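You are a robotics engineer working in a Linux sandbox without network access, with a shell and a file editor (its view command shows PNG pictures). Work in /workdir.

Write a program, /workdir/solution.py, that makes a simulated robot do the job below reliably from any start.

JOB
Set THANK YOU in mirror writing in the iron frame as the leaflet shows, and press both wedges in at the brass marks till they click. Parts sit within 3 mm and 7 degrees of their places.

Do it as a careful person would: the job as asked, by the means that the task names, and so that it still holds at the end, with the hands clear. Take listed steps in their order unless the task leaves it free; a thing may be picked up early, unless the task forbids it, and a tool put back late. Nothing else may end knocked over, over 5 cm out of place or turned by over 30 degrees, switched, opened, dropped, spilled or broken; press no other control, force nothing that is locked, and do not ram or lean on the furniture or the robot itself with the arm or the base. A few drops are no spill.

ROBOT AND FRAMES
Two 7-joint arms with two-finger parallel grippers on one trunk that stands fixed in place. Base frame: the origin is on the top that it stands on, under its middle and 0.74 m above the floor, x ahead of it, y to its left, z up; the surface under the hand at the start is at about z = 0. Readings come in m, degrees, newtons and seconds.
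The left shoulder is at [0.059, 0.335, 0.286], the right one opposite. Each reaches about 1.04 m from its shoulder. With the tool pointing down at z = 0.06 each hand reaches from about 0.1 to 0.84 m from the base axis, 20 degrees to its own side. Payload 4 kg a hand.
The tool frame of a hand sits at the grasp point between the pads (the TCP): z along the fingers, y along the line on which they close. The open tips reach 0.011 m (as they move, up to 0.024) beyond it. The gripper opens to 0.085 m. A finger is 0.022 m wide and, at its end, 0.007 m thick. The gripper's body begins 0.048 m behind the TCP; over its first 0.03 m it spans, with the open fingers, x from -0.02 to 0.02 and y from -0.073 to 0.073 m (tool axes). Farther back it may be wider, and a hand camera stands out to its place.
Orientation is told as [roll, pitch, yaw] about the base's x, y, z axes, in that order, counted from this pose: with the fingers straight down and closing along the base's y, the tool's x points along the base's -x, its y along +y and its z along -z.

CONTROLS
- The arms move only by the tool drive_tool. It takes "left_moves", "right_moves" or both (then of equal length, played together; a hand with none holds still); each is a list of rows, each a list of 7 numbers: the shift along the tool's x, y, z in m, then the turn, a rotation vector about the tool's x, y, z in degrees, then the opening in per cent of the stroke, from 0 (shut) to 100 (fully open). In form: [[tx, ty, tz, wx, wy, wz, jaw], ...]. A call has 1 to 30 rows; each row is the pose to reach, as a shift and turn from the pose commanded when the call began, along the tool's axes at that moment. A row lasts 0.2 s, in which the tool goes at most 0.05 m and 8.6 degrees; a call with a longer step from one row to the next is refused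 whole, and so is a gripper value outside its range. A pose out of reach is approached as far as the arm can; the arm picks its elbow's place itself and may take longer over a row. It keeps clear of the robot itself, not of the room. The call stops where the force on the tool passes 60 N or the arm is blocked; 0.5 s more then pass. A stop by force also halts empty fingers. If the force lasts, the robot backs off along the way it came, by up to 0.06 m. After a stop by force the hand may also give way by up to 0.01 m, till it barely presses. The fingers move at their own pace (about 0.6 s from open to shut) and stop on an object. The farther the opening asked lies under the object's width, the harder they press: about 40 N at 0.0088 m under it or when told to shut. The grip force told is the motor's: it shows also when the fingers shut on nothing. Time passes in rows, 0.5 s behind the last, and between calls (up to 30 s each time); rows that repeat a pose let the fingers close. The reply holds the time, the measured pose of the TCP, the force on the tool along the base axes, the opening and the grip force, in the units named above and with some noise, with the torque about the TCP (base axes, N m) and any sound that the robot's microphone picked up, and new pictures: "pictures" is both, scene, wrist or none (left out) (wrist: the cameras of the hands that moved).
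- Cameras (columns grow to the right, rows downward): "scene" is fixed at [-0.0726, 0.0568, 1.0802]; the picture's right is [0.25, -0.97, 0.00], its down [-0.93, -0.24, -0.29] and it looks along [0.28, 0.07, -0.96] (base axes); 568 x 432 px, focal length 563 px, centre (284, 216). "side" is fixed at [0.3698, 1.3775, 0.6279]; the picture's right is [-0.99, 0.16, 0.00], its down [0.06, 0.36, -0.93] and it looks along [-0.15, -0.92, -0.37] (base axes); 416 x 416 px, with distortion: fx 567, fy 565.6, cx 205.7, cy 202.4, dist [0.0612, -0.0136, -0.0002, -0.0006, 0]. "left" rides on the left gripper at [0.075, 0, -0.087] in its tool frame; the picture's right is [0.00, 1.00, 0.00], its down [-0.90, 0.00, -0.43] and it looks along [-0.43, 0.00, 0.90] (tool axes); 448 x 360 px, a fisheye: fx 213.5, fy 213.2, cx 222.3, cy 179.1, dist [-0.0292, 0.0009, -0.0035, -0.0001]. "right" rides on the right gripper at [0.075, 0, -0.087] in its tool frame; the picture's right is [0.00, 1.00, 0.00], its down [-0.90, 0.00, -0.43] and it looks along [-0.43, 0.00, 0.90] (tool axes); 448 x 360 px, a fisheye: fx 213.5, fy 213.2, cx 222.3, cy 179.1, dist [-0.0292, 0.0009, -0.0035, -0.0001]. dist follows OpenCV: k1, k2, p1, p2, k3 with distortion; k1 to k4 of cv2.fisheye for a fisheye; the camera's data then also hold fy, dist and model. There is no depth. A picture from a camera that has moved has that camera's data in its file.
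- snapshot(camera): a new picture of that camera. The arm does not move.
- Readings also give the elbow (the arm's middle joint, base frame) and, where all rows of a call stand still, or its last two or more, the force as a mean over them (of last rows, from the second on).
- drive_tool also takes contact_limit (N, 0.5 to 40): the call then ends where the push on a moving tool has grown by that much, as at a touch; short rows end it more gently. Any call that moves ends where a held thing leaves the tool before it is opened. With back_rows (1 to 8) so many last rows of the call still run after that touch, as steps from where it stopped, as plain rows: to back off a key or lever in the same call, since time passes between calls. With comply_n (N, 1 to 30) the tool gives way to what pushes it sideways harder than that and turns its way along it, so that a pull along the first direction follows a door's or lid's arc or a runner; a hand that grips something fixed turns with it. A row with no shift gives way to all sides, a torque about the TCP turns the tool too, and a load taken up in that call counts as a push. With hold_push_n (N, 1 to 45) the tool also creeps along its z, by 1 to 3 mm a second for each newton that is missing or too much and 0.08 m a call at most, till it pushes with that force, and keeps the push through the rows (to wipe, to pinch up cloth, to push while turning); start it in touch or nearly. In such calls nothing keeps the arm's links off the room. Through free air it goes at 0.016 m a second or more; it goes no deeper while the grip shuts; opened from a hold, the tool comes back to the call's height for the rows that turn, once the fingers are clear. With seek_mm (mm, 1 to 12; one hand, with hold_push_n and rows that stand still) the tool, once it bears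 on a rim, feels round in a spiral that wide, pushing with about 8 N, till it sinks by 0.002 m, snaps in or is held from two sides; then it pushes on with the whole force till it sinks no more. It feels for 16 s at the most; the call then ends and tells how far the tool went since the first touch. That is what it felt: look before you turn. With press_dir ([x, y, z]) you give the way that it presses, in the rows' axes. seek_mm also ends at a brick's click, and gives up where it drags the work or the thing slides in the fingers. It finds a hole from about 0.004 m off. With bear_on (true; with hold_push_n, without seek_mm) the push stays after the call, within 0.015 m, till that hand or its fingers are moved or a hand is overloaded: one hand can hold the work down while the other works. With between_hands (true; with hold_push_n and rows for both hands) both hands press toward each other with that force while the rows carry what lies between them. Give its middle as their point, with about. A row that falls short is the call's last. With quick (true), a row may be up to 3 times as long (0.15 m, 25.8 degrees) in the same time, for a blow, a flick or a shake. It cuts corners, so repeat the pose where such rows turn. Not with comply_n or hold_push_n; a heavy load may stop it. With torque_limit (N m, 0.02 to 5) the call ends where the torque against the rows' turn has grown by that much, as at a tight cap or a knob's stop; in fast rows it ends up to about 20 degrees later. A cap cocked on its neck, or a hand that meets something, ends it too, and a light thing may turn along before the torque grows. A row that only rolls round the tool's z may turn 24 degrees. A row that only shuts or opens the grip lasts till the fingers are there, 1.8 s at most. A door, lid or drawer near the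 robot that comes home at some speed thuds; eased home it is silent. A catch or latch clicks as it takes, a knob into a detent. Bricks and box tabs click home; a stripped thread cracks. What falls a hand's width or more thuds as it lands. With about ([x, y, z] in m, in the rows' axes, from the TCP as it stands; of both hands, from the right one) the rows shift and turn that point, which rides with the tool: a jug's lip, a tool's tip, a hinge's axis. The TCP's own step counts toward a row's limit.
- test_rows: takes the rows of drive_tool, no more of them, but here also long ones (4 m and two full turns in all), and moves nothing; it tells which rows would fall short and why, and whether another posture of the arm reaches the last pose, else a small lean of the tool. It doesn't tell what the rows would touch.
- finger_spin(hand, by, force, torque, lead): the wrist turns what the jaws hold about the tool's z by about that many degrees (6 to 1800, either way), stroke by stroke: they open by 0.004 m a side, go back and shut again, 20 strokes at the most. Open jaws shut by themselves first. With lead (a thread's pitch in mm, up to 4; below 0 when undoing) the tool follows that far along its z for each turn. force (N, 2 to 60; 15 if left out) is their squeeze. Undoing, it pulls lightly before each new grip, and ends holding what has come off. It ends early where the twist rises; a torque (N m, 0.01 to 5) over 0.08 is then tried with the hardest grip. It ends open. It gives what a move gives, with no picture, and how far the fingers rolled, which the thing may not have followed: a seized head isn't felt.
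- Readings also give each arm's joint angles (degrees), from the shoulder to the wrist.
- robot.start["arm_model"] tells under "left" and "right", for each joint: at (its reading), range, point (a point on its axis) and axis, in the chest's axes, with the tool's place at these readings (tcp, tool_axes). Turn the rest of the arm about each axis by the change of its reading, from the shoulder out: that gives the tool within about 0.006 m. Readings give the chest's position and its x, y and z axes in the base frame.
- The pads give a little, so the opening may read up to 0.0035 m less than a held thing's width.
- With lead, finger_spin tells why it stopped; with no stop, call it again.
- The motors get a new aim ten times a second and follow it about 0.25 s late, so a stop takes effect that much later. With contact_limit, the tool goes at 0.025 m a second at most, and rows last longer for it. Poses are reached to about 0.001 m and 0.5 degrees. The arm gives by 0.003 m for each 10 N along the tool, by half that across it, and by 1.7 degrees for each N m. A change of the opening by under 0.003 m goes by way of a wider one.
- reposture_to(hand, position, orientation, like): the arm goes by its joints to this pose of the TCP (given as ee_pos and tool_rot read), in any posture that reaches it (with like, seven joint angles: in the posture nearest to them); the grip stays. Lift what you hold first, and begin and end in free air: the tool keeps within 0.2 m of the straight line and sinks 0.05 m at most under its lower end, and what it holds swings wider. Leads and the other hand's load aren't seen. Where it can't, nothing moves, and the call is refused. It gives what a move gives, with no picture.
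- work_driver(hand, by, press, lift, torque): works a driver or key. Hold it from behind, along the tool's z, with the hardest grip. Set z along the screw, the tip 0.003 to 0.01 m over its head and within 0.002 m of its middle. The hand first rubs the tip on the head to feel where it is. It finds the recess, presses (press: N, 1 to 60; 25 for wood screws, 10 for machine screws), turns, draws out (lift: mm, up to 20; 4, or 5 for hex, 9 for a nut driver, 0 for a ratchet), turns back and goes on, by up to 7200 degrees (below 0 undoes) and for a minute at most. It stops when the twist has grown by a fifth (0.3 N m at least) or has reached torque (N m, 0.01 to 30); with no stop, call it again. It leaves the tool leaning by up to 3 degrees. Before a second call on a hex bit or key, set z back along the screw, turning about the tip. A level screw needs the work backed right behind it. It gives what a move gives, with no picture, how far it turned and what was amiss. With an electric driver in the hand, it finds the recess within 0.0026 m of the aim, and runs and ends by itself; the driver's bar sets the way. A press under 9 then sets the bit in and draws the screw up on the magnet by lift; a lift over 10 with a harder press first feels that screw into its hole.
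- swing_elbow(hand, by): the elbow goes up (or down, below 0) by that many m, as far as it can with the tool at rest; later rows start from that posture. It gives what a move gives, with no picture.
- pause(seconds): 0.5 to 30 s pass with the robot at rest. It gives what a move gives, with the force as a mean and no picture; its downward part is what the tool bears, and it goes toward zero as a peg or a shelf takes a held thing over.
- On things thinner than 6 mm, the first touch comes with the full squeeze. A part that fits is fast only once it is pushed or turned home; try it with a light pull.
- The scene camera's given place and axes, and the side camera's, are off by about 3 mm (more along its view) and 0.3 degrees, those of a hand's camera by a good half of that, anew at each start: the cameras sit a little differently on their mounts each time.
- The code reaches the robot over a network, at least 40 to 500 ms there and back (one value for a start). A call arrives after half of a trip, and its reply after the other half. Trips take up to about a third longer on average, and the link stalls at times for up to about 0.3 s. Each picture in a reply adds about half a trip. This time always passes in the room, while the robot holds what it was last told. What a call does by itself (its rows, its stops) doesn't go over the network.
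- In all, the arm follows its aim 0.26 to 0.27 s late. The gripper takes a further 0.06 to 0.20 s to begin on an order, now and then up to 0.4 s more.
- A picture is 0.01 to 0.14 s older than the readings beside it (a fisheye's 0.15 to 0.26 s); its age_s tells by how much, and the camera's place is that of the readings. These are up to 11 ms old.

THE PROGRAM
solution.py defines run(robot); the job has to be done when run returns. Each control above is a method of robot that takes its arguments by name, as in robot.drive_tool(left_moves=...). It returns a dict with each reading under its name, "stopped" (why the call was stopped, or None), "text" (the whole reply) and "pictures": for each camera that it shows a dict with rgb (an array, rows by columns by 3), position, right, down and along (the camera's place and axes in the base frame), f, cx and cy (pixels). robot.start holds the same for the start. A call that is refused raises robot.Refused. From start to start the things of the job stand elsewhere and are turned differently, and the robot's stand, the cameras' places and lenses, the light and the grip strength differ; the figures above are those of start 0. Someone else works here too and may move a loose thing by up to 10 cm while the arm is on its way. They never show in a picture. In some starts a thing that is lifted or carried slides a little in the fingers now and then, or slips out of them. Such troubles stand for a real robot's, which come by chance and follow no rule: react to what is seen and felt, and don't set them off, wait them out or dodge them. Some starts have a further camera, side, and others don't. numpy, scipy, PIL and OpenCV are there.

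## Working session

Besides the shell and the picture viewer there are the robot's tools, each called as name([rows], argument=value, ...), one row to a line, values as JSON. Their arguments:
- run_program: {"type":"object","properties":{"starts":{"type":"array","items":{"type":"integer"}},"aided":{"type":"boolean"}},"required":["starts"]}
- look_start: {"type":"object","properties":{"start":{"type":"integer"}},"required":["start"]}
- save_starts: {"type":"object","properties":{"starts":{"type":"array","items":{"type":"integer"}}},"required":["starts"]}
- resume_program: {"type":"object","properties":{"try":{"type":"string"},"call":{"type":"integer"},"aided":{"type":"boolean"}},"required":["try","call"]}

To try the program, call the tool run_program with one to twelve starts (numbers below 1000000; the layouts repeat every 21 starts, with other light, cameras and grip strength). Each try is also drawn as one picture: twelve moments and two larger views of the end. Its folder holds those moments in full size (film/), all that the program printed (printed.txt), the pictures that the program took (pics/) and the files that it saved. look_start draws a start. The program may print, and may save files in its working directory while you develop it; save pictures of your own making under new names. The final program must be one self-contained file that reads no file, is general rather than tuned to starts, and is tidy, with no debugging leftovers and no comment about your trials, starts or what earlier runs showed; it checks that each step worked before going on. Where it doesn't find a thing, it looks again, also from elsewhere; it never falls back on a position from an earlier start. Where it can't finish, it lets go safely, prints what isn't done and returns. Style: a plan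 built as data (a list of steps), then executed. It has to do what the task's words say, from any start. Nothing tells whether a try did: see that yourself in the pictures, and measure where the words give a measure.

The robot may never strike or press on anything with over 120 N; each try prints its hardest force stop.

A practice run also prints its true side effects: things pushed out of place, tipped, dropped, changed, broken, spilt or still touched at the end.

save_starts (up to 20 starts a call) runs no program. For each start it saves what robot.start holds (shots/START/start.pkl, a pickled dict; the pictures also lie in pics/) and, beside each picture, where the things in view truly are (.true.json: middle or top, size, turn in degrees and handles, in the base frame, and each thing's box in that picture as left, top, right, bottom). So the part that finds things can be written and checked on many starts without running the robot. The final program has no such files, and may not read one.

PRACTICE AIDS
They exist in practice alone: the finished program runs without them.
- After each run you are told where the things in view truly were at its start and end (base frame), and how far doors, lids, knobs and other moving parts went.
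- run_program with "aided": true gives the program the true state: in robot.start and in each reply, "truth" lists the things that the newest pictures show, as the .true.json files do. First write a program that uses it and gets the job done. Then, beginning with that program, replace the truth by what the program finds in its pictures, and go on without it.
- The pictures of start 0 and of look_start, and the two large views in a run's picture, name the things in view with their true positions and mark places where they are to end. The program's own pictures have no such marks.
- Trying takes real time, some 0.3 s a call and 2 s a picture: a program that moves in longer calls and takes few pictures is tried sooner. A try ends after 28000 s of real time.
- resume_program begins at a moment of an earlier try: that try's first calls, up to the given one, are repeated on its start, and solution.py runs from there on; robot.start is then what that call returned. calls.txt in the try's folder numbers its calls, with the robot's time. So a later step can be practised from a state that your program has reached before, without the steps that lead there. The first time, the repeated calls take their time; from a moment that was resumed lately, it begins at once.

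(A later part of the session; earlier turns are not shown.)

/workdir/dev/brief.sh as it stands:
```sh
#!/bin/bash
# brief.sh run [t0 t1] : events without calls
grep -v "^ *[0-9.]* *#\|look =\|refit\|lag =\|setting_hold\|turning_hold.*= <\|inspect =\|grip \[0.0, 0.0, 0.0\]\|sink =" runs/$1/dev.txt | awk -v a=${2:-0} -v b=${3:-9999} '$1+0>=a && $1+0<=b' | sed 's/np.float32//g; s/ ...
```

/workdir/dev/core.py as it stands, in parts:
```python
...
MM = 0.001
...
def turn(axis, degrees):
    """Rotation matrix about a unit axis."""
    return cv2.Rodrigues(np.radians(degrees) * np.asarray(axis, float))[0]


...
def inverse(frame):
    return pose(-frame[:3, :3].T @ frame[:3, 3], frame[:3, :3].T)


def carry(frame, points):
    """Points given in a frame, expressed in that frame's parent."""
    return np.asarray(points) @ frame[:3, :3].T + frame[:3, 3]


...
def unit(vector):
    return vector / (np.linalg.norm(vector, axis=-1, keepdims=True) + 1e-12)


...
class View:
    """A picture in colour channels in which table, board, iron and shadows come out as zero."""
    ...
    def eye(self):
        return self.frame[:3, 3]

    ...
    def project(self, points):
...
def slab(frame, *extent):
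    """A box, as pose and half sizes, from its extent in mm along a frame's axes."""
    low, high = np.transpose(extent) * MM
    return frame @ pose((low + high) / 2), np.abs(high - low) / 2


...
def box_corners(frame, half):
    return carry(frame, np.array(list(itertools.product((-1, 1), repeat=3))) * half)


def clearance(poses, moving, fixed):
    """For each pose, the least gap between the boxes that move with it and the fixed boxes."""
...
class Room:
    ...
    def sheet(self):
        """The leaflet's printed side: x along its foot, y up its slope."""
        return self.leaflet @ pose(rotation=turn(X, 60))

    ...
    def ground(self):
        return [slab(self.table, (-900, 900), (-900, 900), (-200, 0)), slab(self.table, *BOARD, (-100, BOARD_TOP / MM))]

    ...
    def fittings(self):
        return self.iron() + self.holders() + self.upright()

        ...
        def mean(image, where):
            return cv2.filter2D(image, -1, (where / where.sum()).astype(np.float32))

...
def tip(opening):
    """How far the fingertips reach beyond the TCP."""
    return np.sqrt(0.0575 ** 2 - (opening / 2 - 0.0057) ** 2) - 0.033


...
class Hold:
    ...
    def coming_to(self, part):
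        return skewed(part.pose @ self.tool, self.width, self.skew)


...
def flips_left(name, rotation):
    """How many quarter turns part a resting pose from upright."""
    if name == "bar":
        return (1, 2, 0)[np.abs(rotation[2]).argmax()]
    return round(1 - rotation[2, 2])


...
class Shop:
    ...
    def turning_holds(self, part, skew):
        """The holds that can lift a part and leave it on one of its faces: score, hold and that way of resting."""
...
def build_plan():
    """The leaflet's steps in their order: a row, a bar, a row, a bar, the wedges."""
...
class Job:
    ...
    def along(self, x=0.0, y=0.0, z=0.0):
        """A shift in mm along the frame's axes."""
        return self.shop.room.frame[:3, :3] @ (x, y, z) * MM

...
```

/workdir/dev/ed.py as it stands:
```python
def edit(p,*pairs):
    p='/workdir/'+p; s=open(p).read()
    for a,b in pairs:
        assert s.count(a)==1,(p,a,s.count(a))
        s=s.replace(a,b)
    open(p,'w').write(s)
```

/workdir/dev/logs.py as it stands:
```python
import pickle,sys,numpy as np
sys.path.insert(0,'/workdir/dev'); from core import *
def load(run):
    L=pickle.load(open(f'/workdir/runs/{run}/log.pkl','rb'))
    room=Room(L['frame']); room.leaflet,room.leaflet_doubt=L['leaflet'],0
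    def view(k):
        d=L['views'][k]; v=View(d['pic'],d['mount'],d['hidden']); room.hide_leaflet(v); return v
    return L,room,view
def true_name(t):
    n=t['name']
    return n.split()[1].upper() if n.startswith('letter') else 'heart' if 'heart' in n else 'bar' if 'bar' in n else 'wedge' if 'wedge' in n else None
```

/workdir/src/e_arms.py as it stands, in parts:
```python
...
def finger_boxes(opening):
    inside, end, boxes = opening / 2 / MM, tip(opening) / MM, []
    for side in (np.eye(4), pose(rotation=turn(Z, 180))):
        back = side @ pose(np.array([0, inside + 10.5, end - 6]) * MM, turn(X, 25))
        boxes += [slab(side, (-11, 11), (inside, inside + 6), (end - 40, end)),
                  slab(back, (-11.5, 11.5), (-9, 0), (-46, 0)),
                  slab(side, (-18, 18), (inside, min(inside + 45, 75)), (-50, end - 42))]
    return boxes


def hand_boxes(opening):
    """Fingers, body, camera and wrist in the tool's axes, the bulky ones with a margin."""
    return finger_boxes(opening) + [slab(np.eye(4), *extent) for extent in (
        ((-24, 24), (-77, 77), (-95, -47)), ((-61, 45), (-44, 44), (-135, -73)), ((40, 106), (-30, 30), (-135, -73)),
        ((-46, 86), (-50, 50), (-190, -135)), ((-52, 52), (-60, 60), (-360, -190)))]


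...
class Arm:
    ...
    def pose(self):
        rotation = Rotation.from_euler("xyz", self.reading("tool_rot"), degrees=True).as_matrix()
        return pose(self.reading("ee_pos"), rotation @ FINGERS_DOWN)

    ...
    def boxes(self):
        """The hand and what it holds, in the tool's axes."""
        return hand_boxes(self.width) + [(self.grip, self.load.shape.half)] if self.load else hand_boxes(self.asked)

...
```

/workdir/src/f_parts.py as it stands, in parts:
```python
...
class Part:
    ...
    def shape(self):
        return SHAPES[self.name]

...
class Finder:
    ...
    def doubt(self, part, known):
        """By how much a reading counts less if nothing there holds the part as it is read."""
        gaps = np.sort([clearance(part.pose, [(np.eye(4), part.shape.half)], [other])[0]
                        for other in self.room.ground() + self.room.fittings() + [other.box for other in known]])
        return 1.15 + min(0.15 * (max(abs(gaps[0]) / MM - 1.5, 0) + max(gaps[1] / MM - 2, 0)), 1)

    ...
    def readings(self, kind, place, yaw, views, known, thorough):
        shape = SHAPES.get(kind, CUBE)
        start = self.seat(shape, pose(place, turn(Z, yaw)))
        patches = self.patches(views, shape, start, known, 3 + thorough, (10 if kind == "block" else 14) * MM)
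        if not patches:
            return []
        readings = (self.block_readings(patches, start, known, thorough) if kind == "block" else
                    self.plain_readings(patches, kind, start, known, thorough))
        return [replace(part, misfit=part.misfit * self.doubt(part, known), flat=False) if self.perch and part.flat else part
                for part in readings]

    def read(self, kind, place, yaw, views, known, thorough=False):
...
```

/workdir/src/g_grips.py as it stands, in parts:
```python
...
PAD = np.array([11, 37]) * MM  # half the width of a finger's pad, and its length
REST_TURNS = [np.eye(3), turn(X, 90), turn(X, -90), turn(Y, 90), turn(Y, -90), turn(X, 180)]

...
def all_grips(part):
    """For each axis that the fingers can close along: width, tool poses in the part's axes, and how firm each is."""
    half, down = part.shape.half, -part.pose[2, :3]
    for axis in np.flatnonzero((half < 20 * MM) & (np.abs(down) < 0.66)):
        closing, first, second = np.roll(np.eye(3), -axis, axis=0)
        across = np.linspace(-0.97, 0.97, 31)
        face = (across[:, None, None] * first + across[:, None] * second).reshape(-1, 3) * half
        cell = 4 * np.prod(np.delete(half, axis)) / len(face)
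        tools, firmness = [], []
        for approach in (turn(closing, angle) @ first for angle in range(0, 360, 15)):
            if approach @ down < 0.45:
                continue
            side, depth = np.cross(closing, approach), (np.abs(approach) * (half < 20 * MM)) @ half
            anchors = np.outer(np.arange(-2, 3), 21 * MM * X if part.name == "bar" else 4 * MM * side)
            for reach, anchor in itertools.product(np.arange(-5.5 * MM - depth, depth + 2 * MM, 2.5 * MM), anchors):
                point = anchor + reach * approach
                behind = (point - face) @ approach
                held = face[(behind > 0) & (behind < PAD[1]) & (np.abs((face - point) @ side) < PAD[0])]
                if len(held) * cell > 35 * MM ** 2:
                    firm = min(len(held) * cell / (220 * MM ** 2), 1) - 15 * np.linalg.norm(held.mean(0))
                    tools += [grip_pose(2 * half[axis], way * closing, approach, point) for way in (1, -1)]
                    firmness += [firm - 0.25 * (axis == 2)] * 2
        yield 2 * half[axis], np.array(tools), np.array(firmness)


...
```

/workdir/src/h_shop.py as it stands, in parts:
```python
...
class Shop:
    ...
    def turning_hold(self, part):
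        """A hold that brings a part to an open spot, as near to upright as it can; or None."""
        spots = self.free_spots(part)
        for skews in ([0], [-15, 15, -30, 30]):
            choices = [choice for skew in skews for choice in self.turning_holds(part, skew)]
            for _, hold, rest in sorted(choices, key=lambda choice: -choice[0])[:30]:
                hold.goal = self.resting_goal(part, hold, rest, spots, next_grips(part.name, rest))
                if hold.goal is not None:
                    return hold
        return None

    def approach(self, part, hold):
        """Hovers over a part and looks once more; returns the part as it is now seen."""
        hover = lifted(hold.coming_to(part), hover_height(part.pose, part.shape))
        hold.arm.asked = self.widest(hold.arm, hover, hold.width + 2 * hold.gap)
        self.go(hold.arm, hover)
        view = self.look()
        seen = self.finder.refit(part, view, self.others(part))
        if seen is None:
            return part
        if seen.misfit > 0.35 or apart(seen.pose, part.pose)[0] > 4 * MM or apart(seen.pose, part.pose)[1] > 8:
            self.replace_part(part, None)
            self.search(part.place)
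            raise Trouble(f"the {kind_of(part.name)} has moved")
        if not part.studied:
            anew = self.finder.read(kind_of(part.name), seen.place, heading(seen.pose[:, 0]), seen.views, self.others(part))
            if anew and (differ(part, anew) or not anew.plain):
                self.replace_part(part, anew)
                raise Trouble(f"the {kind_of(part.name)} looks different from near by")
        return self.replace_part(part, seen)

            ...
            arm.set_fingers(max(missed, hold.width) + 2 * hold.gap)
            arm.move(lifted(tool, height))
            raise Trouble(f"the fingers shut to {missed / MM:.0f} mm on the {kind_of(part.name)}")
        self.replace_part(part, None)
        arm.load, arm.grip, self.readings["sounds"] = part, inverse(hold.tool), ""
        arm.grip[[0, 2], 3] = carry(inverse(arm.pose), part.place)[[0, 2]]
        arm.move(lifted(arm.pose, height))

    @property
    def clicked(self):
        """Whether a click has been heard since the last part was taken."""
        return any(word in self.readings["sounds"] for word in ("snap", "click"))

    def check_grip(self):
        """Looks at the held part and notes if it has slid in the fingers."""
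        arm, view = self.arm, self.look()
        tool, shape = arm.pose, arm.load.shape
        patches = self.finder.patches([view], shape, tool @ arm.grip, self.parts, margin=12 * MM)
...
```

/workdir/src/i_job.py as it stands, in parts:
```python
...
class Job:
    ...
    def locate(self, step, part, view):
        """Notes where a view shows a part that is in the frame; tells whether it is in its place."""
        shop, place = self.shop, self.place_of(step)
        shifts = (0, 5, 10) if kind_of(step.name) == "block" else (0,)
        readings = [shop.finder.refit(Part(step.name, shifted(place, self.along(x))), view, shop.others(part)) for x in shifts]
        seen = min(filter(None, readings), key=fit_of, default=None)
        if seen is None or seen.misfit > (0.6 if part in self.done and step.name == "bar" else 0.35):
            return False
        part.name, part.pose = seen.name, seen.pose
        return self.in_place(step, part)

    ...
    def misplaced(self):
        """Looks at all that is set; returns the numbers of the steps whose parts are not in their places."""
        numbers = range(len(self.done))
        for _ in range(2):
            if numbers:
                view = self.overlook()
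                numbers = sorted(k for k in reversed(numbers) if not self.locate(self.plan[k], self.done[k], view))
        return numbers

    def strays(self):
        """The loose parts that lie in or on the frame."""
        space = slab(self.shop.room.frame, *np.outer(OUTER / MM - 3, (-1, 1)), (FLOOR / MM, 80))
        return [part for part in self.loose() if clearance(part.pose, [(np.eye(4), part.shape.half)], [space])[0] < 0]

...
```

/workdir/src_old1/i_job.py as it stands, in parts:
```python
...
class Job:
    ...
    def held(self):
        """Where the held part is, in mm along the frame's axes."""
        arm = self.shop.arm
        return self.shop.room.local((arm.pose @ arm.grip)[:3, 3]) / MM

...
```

View /workdir/view/a.png

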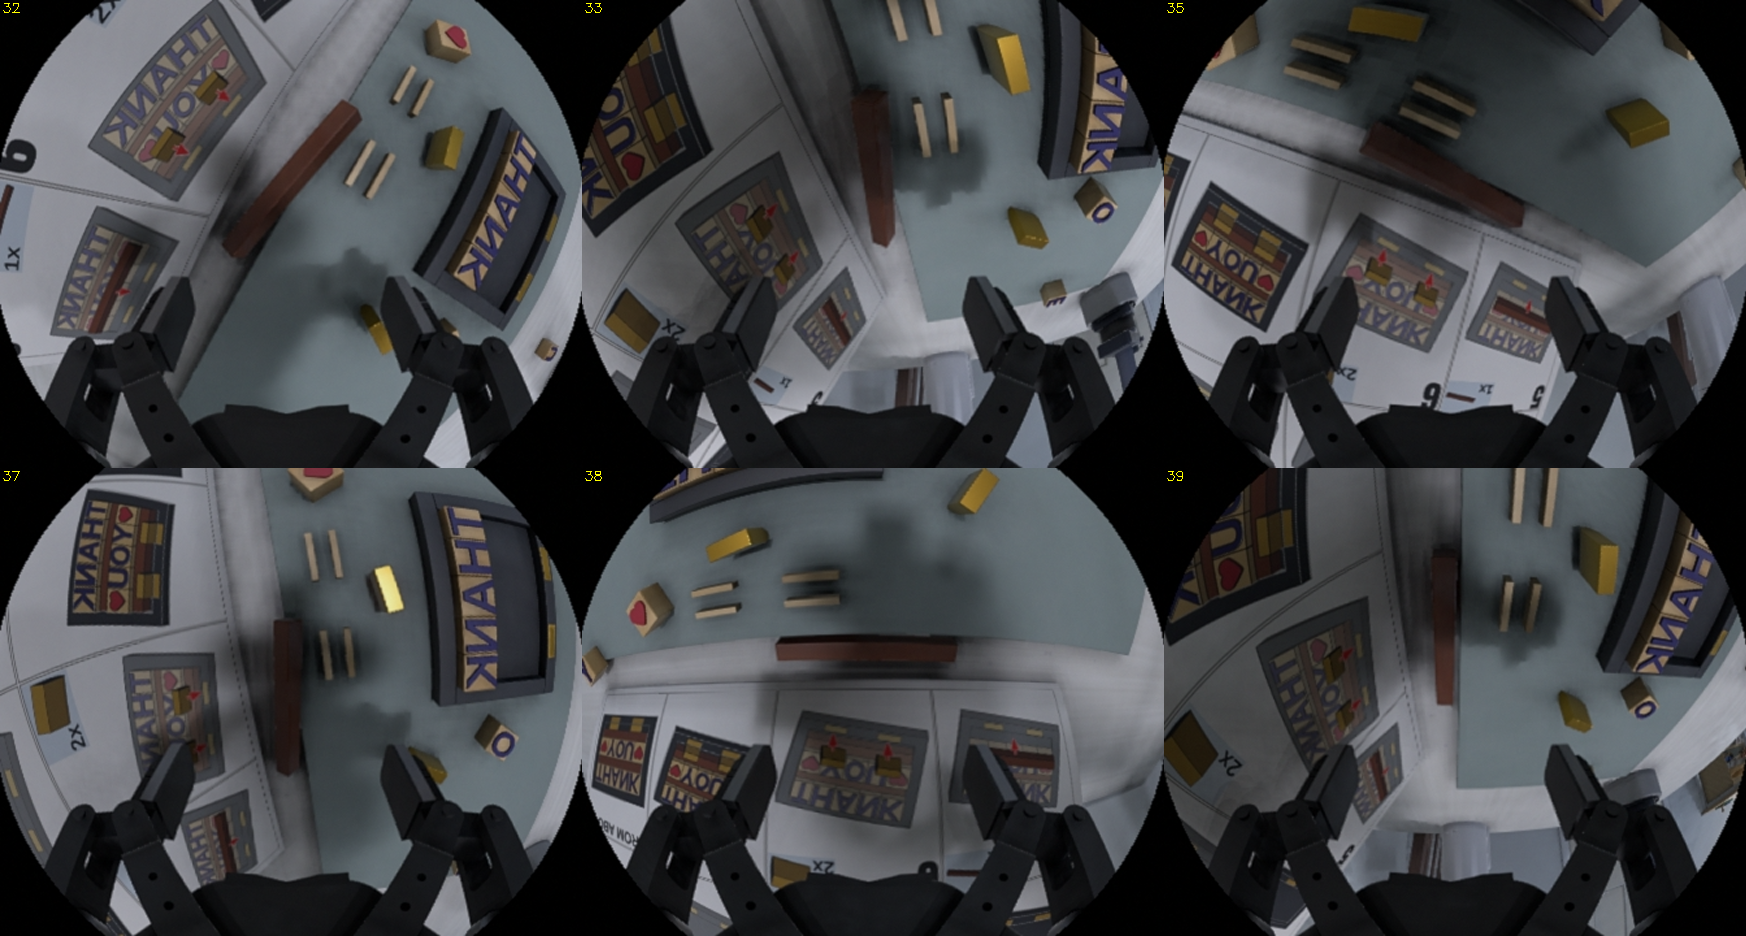

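```bash
cd /workdir
python - <<'E'
import sys; sys.path.insert(0,'dev')
from ed import edit
edit('src/e_arms.py',
('''        back = side @ pose(np.array([0, inside + 10.5, end - 6]) * MM, turn(X, 25))
        boxes += [slab(side, (-11, 11), (inside, inside + 6), (end - 40, end)),
                  slab(back, (-11.5, 11.5), (-9, 0), (-46, 0)),
                  slab(side, (-18, 18), (inside, min(inside + 45, 75)), (-50, end - 42))]
''','''        back = side @ pose(np.array([0, inside + 10.5, end - 6]) * MM, turn(X, 25))
        link = side @ pose(np.array([0, inside + 25.5, end - 51]) * MM, turn(X, 39.5 - 1.08 * inside))
        boxes += [slab(side, (-11, 11), (inside, inside + 6), (end - 40, end)),
                  slab(back, (-11.5, 11.5), (-9, 0), (-46, 0)), slab(link, (-20, 20), (-25, 9), (-57, 8))]
'''),
('''((-24, 24), (-77, 77), (-95, -47))''','''((-24, 24), (-46, 46), (-95, -47))'''))
E
python dev/build.py; cat > /tmp/a.py <<'E'
import sys; sys.path.insert(0,'/workdir/dev')
from logs import *; from data import sheet
import cv2,re
ims=[]
for run,k,w in (('012_start35',58,12),('012_start35',59,85),('014_start29',21,25),('013_start35',4,9)):
    L,room,view=load(run); d=L['views'][k]; p=d['pic']; v=View(p,d['mount'],())
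    cam=np.column_stack([p['right'],p['down'],p['along']])
    tc=np.array([[0,1,0],[-.9,0,-.43],[-.43,0,.9]]).T; tc/=np.linalg.norm(tc,axis=0)
    st=[s for s in L['states'] if s[1]==k]
    tool=st[0][3] if st else pose(np.array(p['position'])-cam@tc.T@np.array([.075,0,-.087]),cam@tc.T)
    im=cv2.resize((255*(p['rgb']/255)**.55).astype(np.uint8),None,fx=1.6,fy=1.6)
    for f,h in finger_boxes(w*MM):
        c=box_corners(tool@f,h)
        for i in range(8):
            for b in (1,2,4):
                if not i&b:
                    pts=v.project(np.linspace(c[i],c[i|b],12))
                    cv2.polylines(im,[((pts+.5)*1.6).astype(np.int32)],False,(0,255,0),1)
    ims.append(im)
sheet(ims,2,1)
E
python /tmp/a.py
```

```text
2086 lines
```

View /workdir/view/a.png

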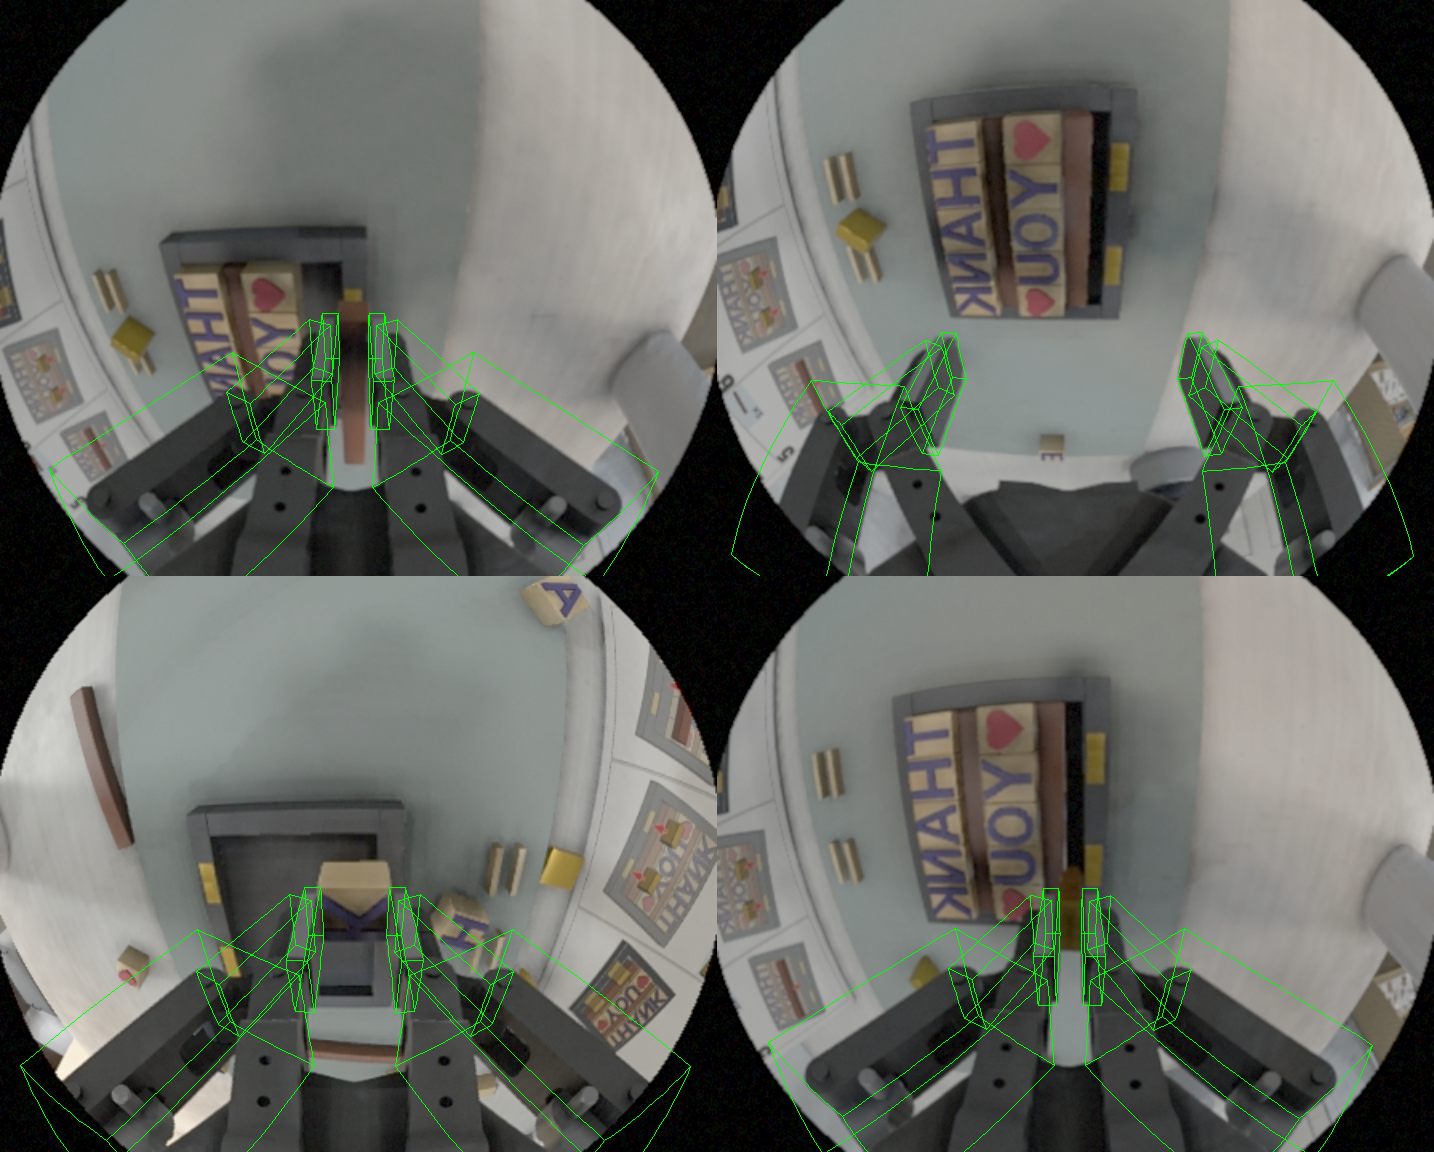

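```bash
cd /workdir && ls runs/016_start30/*.pkl | xargs -n1 basename | tr '\n' ' '; cat > dev/holds.py <<'E'
import sys,pickle; sys.path.insert(0,'/workdir/dev')
from core import *
def state(run,name):
    job=pickle.load(open(f'/workdir/runs/{run}/state_{name}.pkl','rb')); job.plan=build_plan(); return job
def show(shop,part,skews,n=3):
    for skew in skews:
        ch=sorted(shop.turning_holds(part,skew),key=lambda c:-c[0])
        for s,h,rest in ch[:n]:
            t=inverse(shop.room.table)@h.coming_to(part); tipp=carry(t,tip(h.width)*Z)
            print(f'skew{skew:4d} s{s:.2f} {h.arm.hand[0]} w{h.width*1e3:.0f} g{h.gap*1e3:.1f} appr{h.tool[:3,2].round(2)} tip_in_part{(carry(h.tool,tip(h.width)*Z)*1e3).round(1)} tip{(tipp*1e3).round(1)} dir{t[:3,2].round(2)} flips{flips_left(part.name,rest)}')
        if not ch: print('skew',skew,'none')
E
cat > /tmp/a.py <<'E'
import sys; sys.path.insert(0,'/workdir/dev')
from holds import *
import glob
job=state('016_start30',sorted(f.split('state_')[1][:-4] for f in glob.glob('/workdir/runs/016_start30/state_5_*'))[0]); s=job.shop
bar=[p for p in s.parts if p.name=='bar'][0]; T=s.room.table
n=turn(X,-28)@Z; along=turn(Z,-10)@X; along=unit(along-Z*(along@n)/n[2])
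bar.pose=T@pose(np.array([-59,150.2,13.8])*MM,np.column_stack([along,np.cross(n,along),n]))
show(s,bar,[0,-15,15,-22,22,-30,30],2)
for V in (151,153.7,158,163):
  print('flat',V); bar.pose=T@pose(np.array([-58,V,7])*MM); show(s,bar,[0,15,-15],1)
for V in (152,156):
  print('side',V); bar.pose=T@pose(np.array([-58,V,6])*MM,turn(X,90)); show(s,bar,[0,15,-15],1)
E
python /tmp/a.py
```

```text
log.pkl state_0_53.pkl state_1_75.pkl state_2_97.pkl state_3_118.pkl state_4_140.pkl state_5_164.pkl state_5_165.pkl state_5_195.pkl state_5_202.pkl state_5_219.pkl state_5_236.pkl state_5_256.pkl state_5_273.pkl skew 0 none
skew -15 s0.33 r w12 g7.8 appr[-0.71  0.   -0.71] tip_in_part[2.1 0.  2.1] tip[-57.  150.8  15.8] dir[-0.62  0.02 -0.79] flips0
skew -15 s0.24 l w12 g7.8 appr[-0.71  0.   -0.71] tip_in_part[2.1 0.  2.1] tip[-57.  150.8  15.8] dir[-0.62  0.02 -0.79] flips0
skew  15 s0.15 l w12 g7.8 appr[-0.5   0.   -0.87] tip_in_part[44.   0.   3.5] tip[-15.8 144.2  21. ] dir[-0.42 -0.09 -0.9 ] flips0
skew  15 s0.10 l w12 g4.8 appr[-0.5   0.   -0.87] tip_in_part[21.8  0.   1.4] tip[-37.6 147.1  17. ] dir[-0.42 -0.09 -0.9 ] flips0
skew -22 s0.83 l w12 g8.6 appr[-0.26  0.   -0.97] tip_in_part[-0.7  0.  -2.6] tip[-59.7 149.1  11.4] dir[-0.16 -0.05 -0.99] flips0
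skew -22 s0.82 r w12 g8.6 appr[-0.26  0.   -0.97] tip_in_part[-0.7  0.  -2.6] tip[-59.7 149.1  11.4] dir[-0.16 -0.05 -0.99] flips0
skew  22 s1.08 l w12 g8.6 appr[-0.26  0.   -0.97] tip_in_part[-0.7  0.  -2.6] tip[-59.7 149.1  11.4] dir[-0.16 -0.05 -0.99] flips0
skew  22 s0.82 r w12 g8.6 appr[-0.26  0.   -0.97] tip_in_part[-0.7  0.  -2.6] tip[-59.7 149.1  11.4] dir[-0.16 -0.05 -0.99] flips0
skew -30 s0.72 r w12 g9.5 appr[ 0.  0. -1.] tip_in_part[ 0.   0.  -2.5] tip[-59.  149.   11.6] dir[ 0.1   0.03 -0.99] flips0
skew -30 s0.63 r w12 g9.5 appr[-0.26  0.   -0.97] tip_in_part[-0.1  0.  -0.2] tip[-59.1 150.1  13.6] dir[-0.12  0.08 -0.99] flips0
skew  30 s0.98 l w12 g9.5 appr[ 0.  0. -1.] tip_in_part[ 0.   0.  -2.5] tip[-59.  149.   11.6] dir[ 0.1   0.03 -0.99] flips0
skew  30 s0.90 l w12 g9.5 appr[-0.26  0.   -0.97] tip_in_part[-0.1  0.  -0.2] tip[-59.1 150.1  13.6] dir[-0.12  0.08 -0.99] flips0
flat 151
skew   0 s0.83 l w12 g6.0 appr[ 0.  0. -1.] tip_in_part[-21.   0.   5.] tip[-79. 151.  12.] dir[ 0.  0. -1.] flips0
skew 15 none
skew -15 none
flat 153.7
skew   0 s1.05 l w12 g6.0 appr[ 0.  0. -1.] tip_in_part[-0.  0.  5.] tip[-58.  153.7  12. ] dir[ 0.  0. -1.] flips0
skew 15 none
skew -15 none
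flat 158
skew   0 s1.03 l w12 g6.0 appr[ 0.  0. -1.] tip_in_part[-0.  0.  5.] tip[-58. 158.  12.] dir[ 0.  0. -1.] flips0
skew 15 none
skew -15 none
flat 163
skew   0 s0.81 l w12 g3.0 appr[ 0.  0. -1.] tip_in_part[0. 0. 0.] tip[-58. 163.   7.] dir[ 0.  0. -1.] flips0
skew  15 s0.57 l w12 g4.8 appr[ 0.  0. -1.] tip_in_part[-0.  0.  5.] tip[-58. 163.  12.] dir[ 0.    0.26 -0.97] flips0
skew -15 s0.30 l w12 g4.8 appr[ 0.  0. -1.] tip_in_part[-0.  0.  5.] tip[-58. 163.  12.] dir[ 0.    0.26 -0.97] flips0
side 152
skew   0 s-2.05 l w14 g6.0 appr[-0. -1.  0.] tip_in_part[0. 4. 0.] tip[-58. 152.  10.] dir[-0. -0. -1.] flips2
skew 15 none
skew -15 none
side 156
skew   0 s-1.95 l w14 g6.0 appr[-0. -1.  0.] tip_in_part[0. 4. 0.] tip[-58. 156.  10.] dir[-0. -0. -1.] flips2
skew 15 none
skew -15 none
```

```bash
cd /workdir && python - <<'E'
import sys; sys.path.insert(0,'dev')
from ed import edit
edit('src/g_grips.py',
('''            for reach, anchor in itertools.product(np.arange(-5.5 * MM - depth, depth + 2 * MM, 2.5 * MM), anchors):
                point = anchor + reach * approach
''','''            for reach, anchor in itertools.product(REACHES[REACHES < 2 * depth + 2 * MM], anchors):
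                point = anchor + (reach - depth) * approach
'''),
('''firm = min(len(held) * cell / (220 * MM ** 2), 1) - 15 * np.linalg.norm(held.mean(0))''',
 '''firm = 1 + 0.5 * min(np.log(len(held) * cell / (220 * MM ** 2)), 0) - 15 * np.linalg.norm(held.mean(0))'''),
('''REST_TURNS =''','''REACHES = np.r_[-5.5:2:2.5, 2:5, 5.5:40:2.25] * MM  # how far the fingertips may go down along a part
REST_TURNS ='''))
edit('src/h_shop.py',('for skews in ([0], [-15, 15, -30, 30]):','for skews in ([0], [-12, 12, -22, 22, -30, 30]):'))
edit('src/f_parts.py',
('''        return [replace(part, misfit=part.misfit * self.doubt(part, known), flat=False) if self.perch and part.flat else part
                for part in readings]
''','''        for part in (part for part in readings if part.flat):
            part.misfit *= self.doubt(part, known) if self.perch else 1
            part.flat = not self.perch and part.gap_to(self.room.ground()) > -1.5 * MM
        return readings
'''),
('''    @property
    def tilt(self):''','''    def gap_to(self, boxes):
        return clearance(self.pose, [(np.eye(4), self.shape.half)], boxes)[0]

    @property
    def tilt(self):'''),
('''        gaps = np.sort([clearance(part.pose, [(np.eye(4), part.shape.half)], [other])[0]
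                        for other in self.room.ground() + self.room.fittings() + [other.box for other in known]])
''','''        boxes = self.room.ground() + self.room.fittings() + [other.box for other in known]
        gaps = np.sort([part.gap_to([other]) for other in boxes])
'''))
edit('src/i_job.py',
('''clearance(part.pose, [(np.eye(4), part.shape.half)], [space])[0] < 0]''','''part.gap_to([space]) < 0]'''),
('''seen.misfit > (0.6 if part in self.done and step.name == "bar" else 0.35)''','''seen.misfit > 0.35'''),
('''        """Looks at all that is set; returns the numbers of the steps whose parts are not in their places."""
        numbers = range(len(self.done))
''','''        """Looks at the blocks and wedges that are set, between which the bars lie in the shade;
        returns the numbers of the steps whose parts are not in their places."""
        numbers = [k for k, part in enumerate(self.done) if part.name != "bar"]
'''))
E
python dev/build.py; python /tmp/a.py | cut -c1-140; cat dev/dryall.sh; bash dev/dryall.sh 2>&1 | cut -c1-170 | tail -30
```

```text
2093 lines
skew 0 none
skew -15 s0.44 r w12 g7.8 appr[-0.71  0.   -0.71] tip_in_part[2.1 0.  2.1] tip[-57.  150.8  15.8] dir[-0.62  0.02 -0.79] flips0
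skew -15 s0.36 l w12 g7.8 appr[-0.71  0.   -0.71] tip_in_part[2.1 0.  2.1] tip[-57.  150.8  15.8] dir[-0.62  0.02 -0.79] flips0
skew  15 s0.29 l w12 g7.8 appr[-0.5   0.   -0.87] tip_in_part[44.   0.   3.5] tip[-15.8 144.2  21. ] dir[-0.42 -0.09 -0.9 ] flips0
skew  15 s0.24 l w12 g4.8 appr[-0.5   0.   -0.87] tip_in_part[21.3  0.   0.5] tip[-38.1 146.7  16.2] dir[-0.42 -0.09 -0.9 ] flips0
skew -22 s0.75 l w12 g8.6 appr[-0.26  0.   -0.97] tip_in_part[-0.3  0.  -1. ] tip[-59.3 149.8  12.9] dir[-0.16 -0.05 -0.99] flips0
skew -22 s0.74 r w12 g8.6 appr[-0.26  0.   -0.97] tip_in_part[-0.3  0.  -1. ] tip[-59.3 149.8  12.9] dir[-0.16 -0.05 -0.99] flips0
skew  22 s1.00 l w12 g8.6 appr[-0.26  0.   -0.97] tip_in_part[-0.3  0.  -1. ] tip[-59.3 149.8  12.9] dir[-0.16 -0.05 -0.99] flips0
skew  22 s0.92 l w12 g8.6 appr[-0.5   0.   -0.87] tip_in_part[0.3 0.  0.5] tip[-58.7 150.4  14.3] dir[-0.38  0.03 -0.92] flips0
skew -30 s0.82 r w12 g9.5 appr[ 0.  0. -1.] tip_in_part[ 0.   0.  -0.8] tip[-59.  149.8  13.1] dir[ 0.1   0.03 -0.99] flips0
skew -30 s0.74 r w12 g9.5 appr[-0.26  0.   -0.97] tip_in_part[-0.3  0.  -1. ] tip[-59.3 149.8  12.9] dir[-0.12  0.08 -0.99] flips0
skew  30 s1.08 l w12 g9.5 appr[ 0.  0. -1.] tip_in_part[ 0.   0.  -0.8] tip[-59.  149.8  13.1] dir[ 0.1   0.03 -0.99] flips0
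skew  30 s1.01 l w12 g9.5 appr[-0.26  0.   -0.97] tip_in_part[-0.3  0.  -1. ] tip[-59.3 149.8  12.9] dir[-0.12  0.08 -0.99] flips0
flat 151
skew   0 s1.20 l w12 g6.0 appr[ 0.  0. -1.] tip_in_part[-0.  0.  3.] tip[-58. 151.  10.] dir[ 0.  0. -1.] flips0
skew 15 none
skew -15 none
flat 153.7
skew   0 s1.30 l w12 g6.0 appr[ 0.  0. -1.] tip_in_part[-0.  0.  3.] tip[-58.  153.7  10. ] dir[ 0.  0. -1.] flips0
skew 15 none
skew -15 none
flat 158
skew   0 s1.25 l w12 g6.0 appr[ 0.  0. -1.] tip_in_part[-0.  0.  3.] tip[-58. 158.  10.] dir[ 0.  0. -1.] flips0
skew 15 none
skew -15 none
flat 163
skew   0 s0.89 l w12 g3.0 appr[ 0.  0. -1.] tip_in_part[-0.   0.   1.5] tip[-58.  163.    8.5] dir[ 0.  0. -1.] flips0
skew  15 s0.81 l w12 g4.8 appr[ 0.  0. -1.] tip_in_part[-0.  0.  4.] tip[-58. 163.  11.] dir[ 0.    0.26 -0.97] flips0
skew -15 s0.54 l w12 g4.8 appr[ 0.  0. -1.] tip_in_part[-0.  0.  4.] tip[-58. 163.  11.] dir[ 0.    0.26 -0.97] flips0
side 152
skew   0 s-2.03 l w14 g6.0 appr[-0. -1.  0.] tip_in_part[0. 4. 0.] tip[-58. 152.  10.] dir[-0. -0. -1.] flips2
skew 15 none
skew -15 none
side 156
skew   0 s-1.93 l w14 g6.0 appr[-0. -1.  0.] tip_in_part[0. 4. 0.] tip[-58. 156.  10.] dir[-0. -0. -1.] flips2
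skew 15 none
skew -15 none
cd /workdir; python dev/build.py || exit; export OMP_NUM_THREADS=1 OPENBLAS_NUM_THREADS=1
timeout 570 python dev/dry.py 0 1 2 3 4 5 6 7 8 9 10 > /tmp/a.txt 2>&1 & timeout 570 python dev/dry.py 11 12 13 14 15 16 17 18 19 20 >/tmp/b.txt 2>&1; wait; cat /tmp/a.txt /tmp/b.txt | grep -v '^  *File\|\^\^\|~~\|^$' | cut -c1-200
2093 lines
0 OK  14 sim 476 cpu 10 flips N H T U bumps []
1 OK  15 sim 518 cpu 18 flips T U U heart heart bumps []
2 OK  15 sim 527 cpu 13 flips T T heart Y bar bumps []
3 OK  15 sim 534 cpu 13 flips A A O wedge wedge bumps []
4 OK  15 sim 520 cpu 14 flips H T U Y bar bumps []
5 OK  14 sim 588 cpu 13 flips K N A U O wedge wedge bumps []
6 OK  16 sim 541 cpu 11 flips K A T U bar wedge bumps []
7 OK  14 sim 521 cpu 10 flips N N T O heart bumps []
8 OK  15 sim 598 cpu 12 flips K N U bar bar wedge wedge bumps []
9 OK  15 sim 443 cpu 9 flips bar heart bar bumps []
10 OK  14 sim 568 cpu 14 flips K K N U wedge bumps []
11 OK  14 sim 545 cpu 13 flips K N N Y heart bar bumps []
12 OK  15 sim 524 cpu 10 flips K O heart heart bar bumps []
13 OK  14 sim 540 cpu 12 flips T U O Y bar wedge bumps []
14 OK  15 sim 397 cpu 5 flips Y bumps []
15 OK  15 sim 525 cpu 18 flips K N heart U Y bumps []
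16 OK  15 sim 450 cpu 7 flips N heart bar bumps []
17 OK  14 sim 457 cpu 6 flips U O wedge bumps []
18 OK  15 sim 482 cpu 10 flips K H H bar bumps []
19 BAD 14 sim 569 cpu 19 flips N A U heart bar bar bar bar bar bumps [] 
     ps[-1:]*5: raise RuntimeError('loop '+' '.join(flips))
RuntimeError: loop N A U heart bar bar bar bar bar
20 OK  15 sim 513 cpu 11 flips T heart Y heart bar bumps []
```

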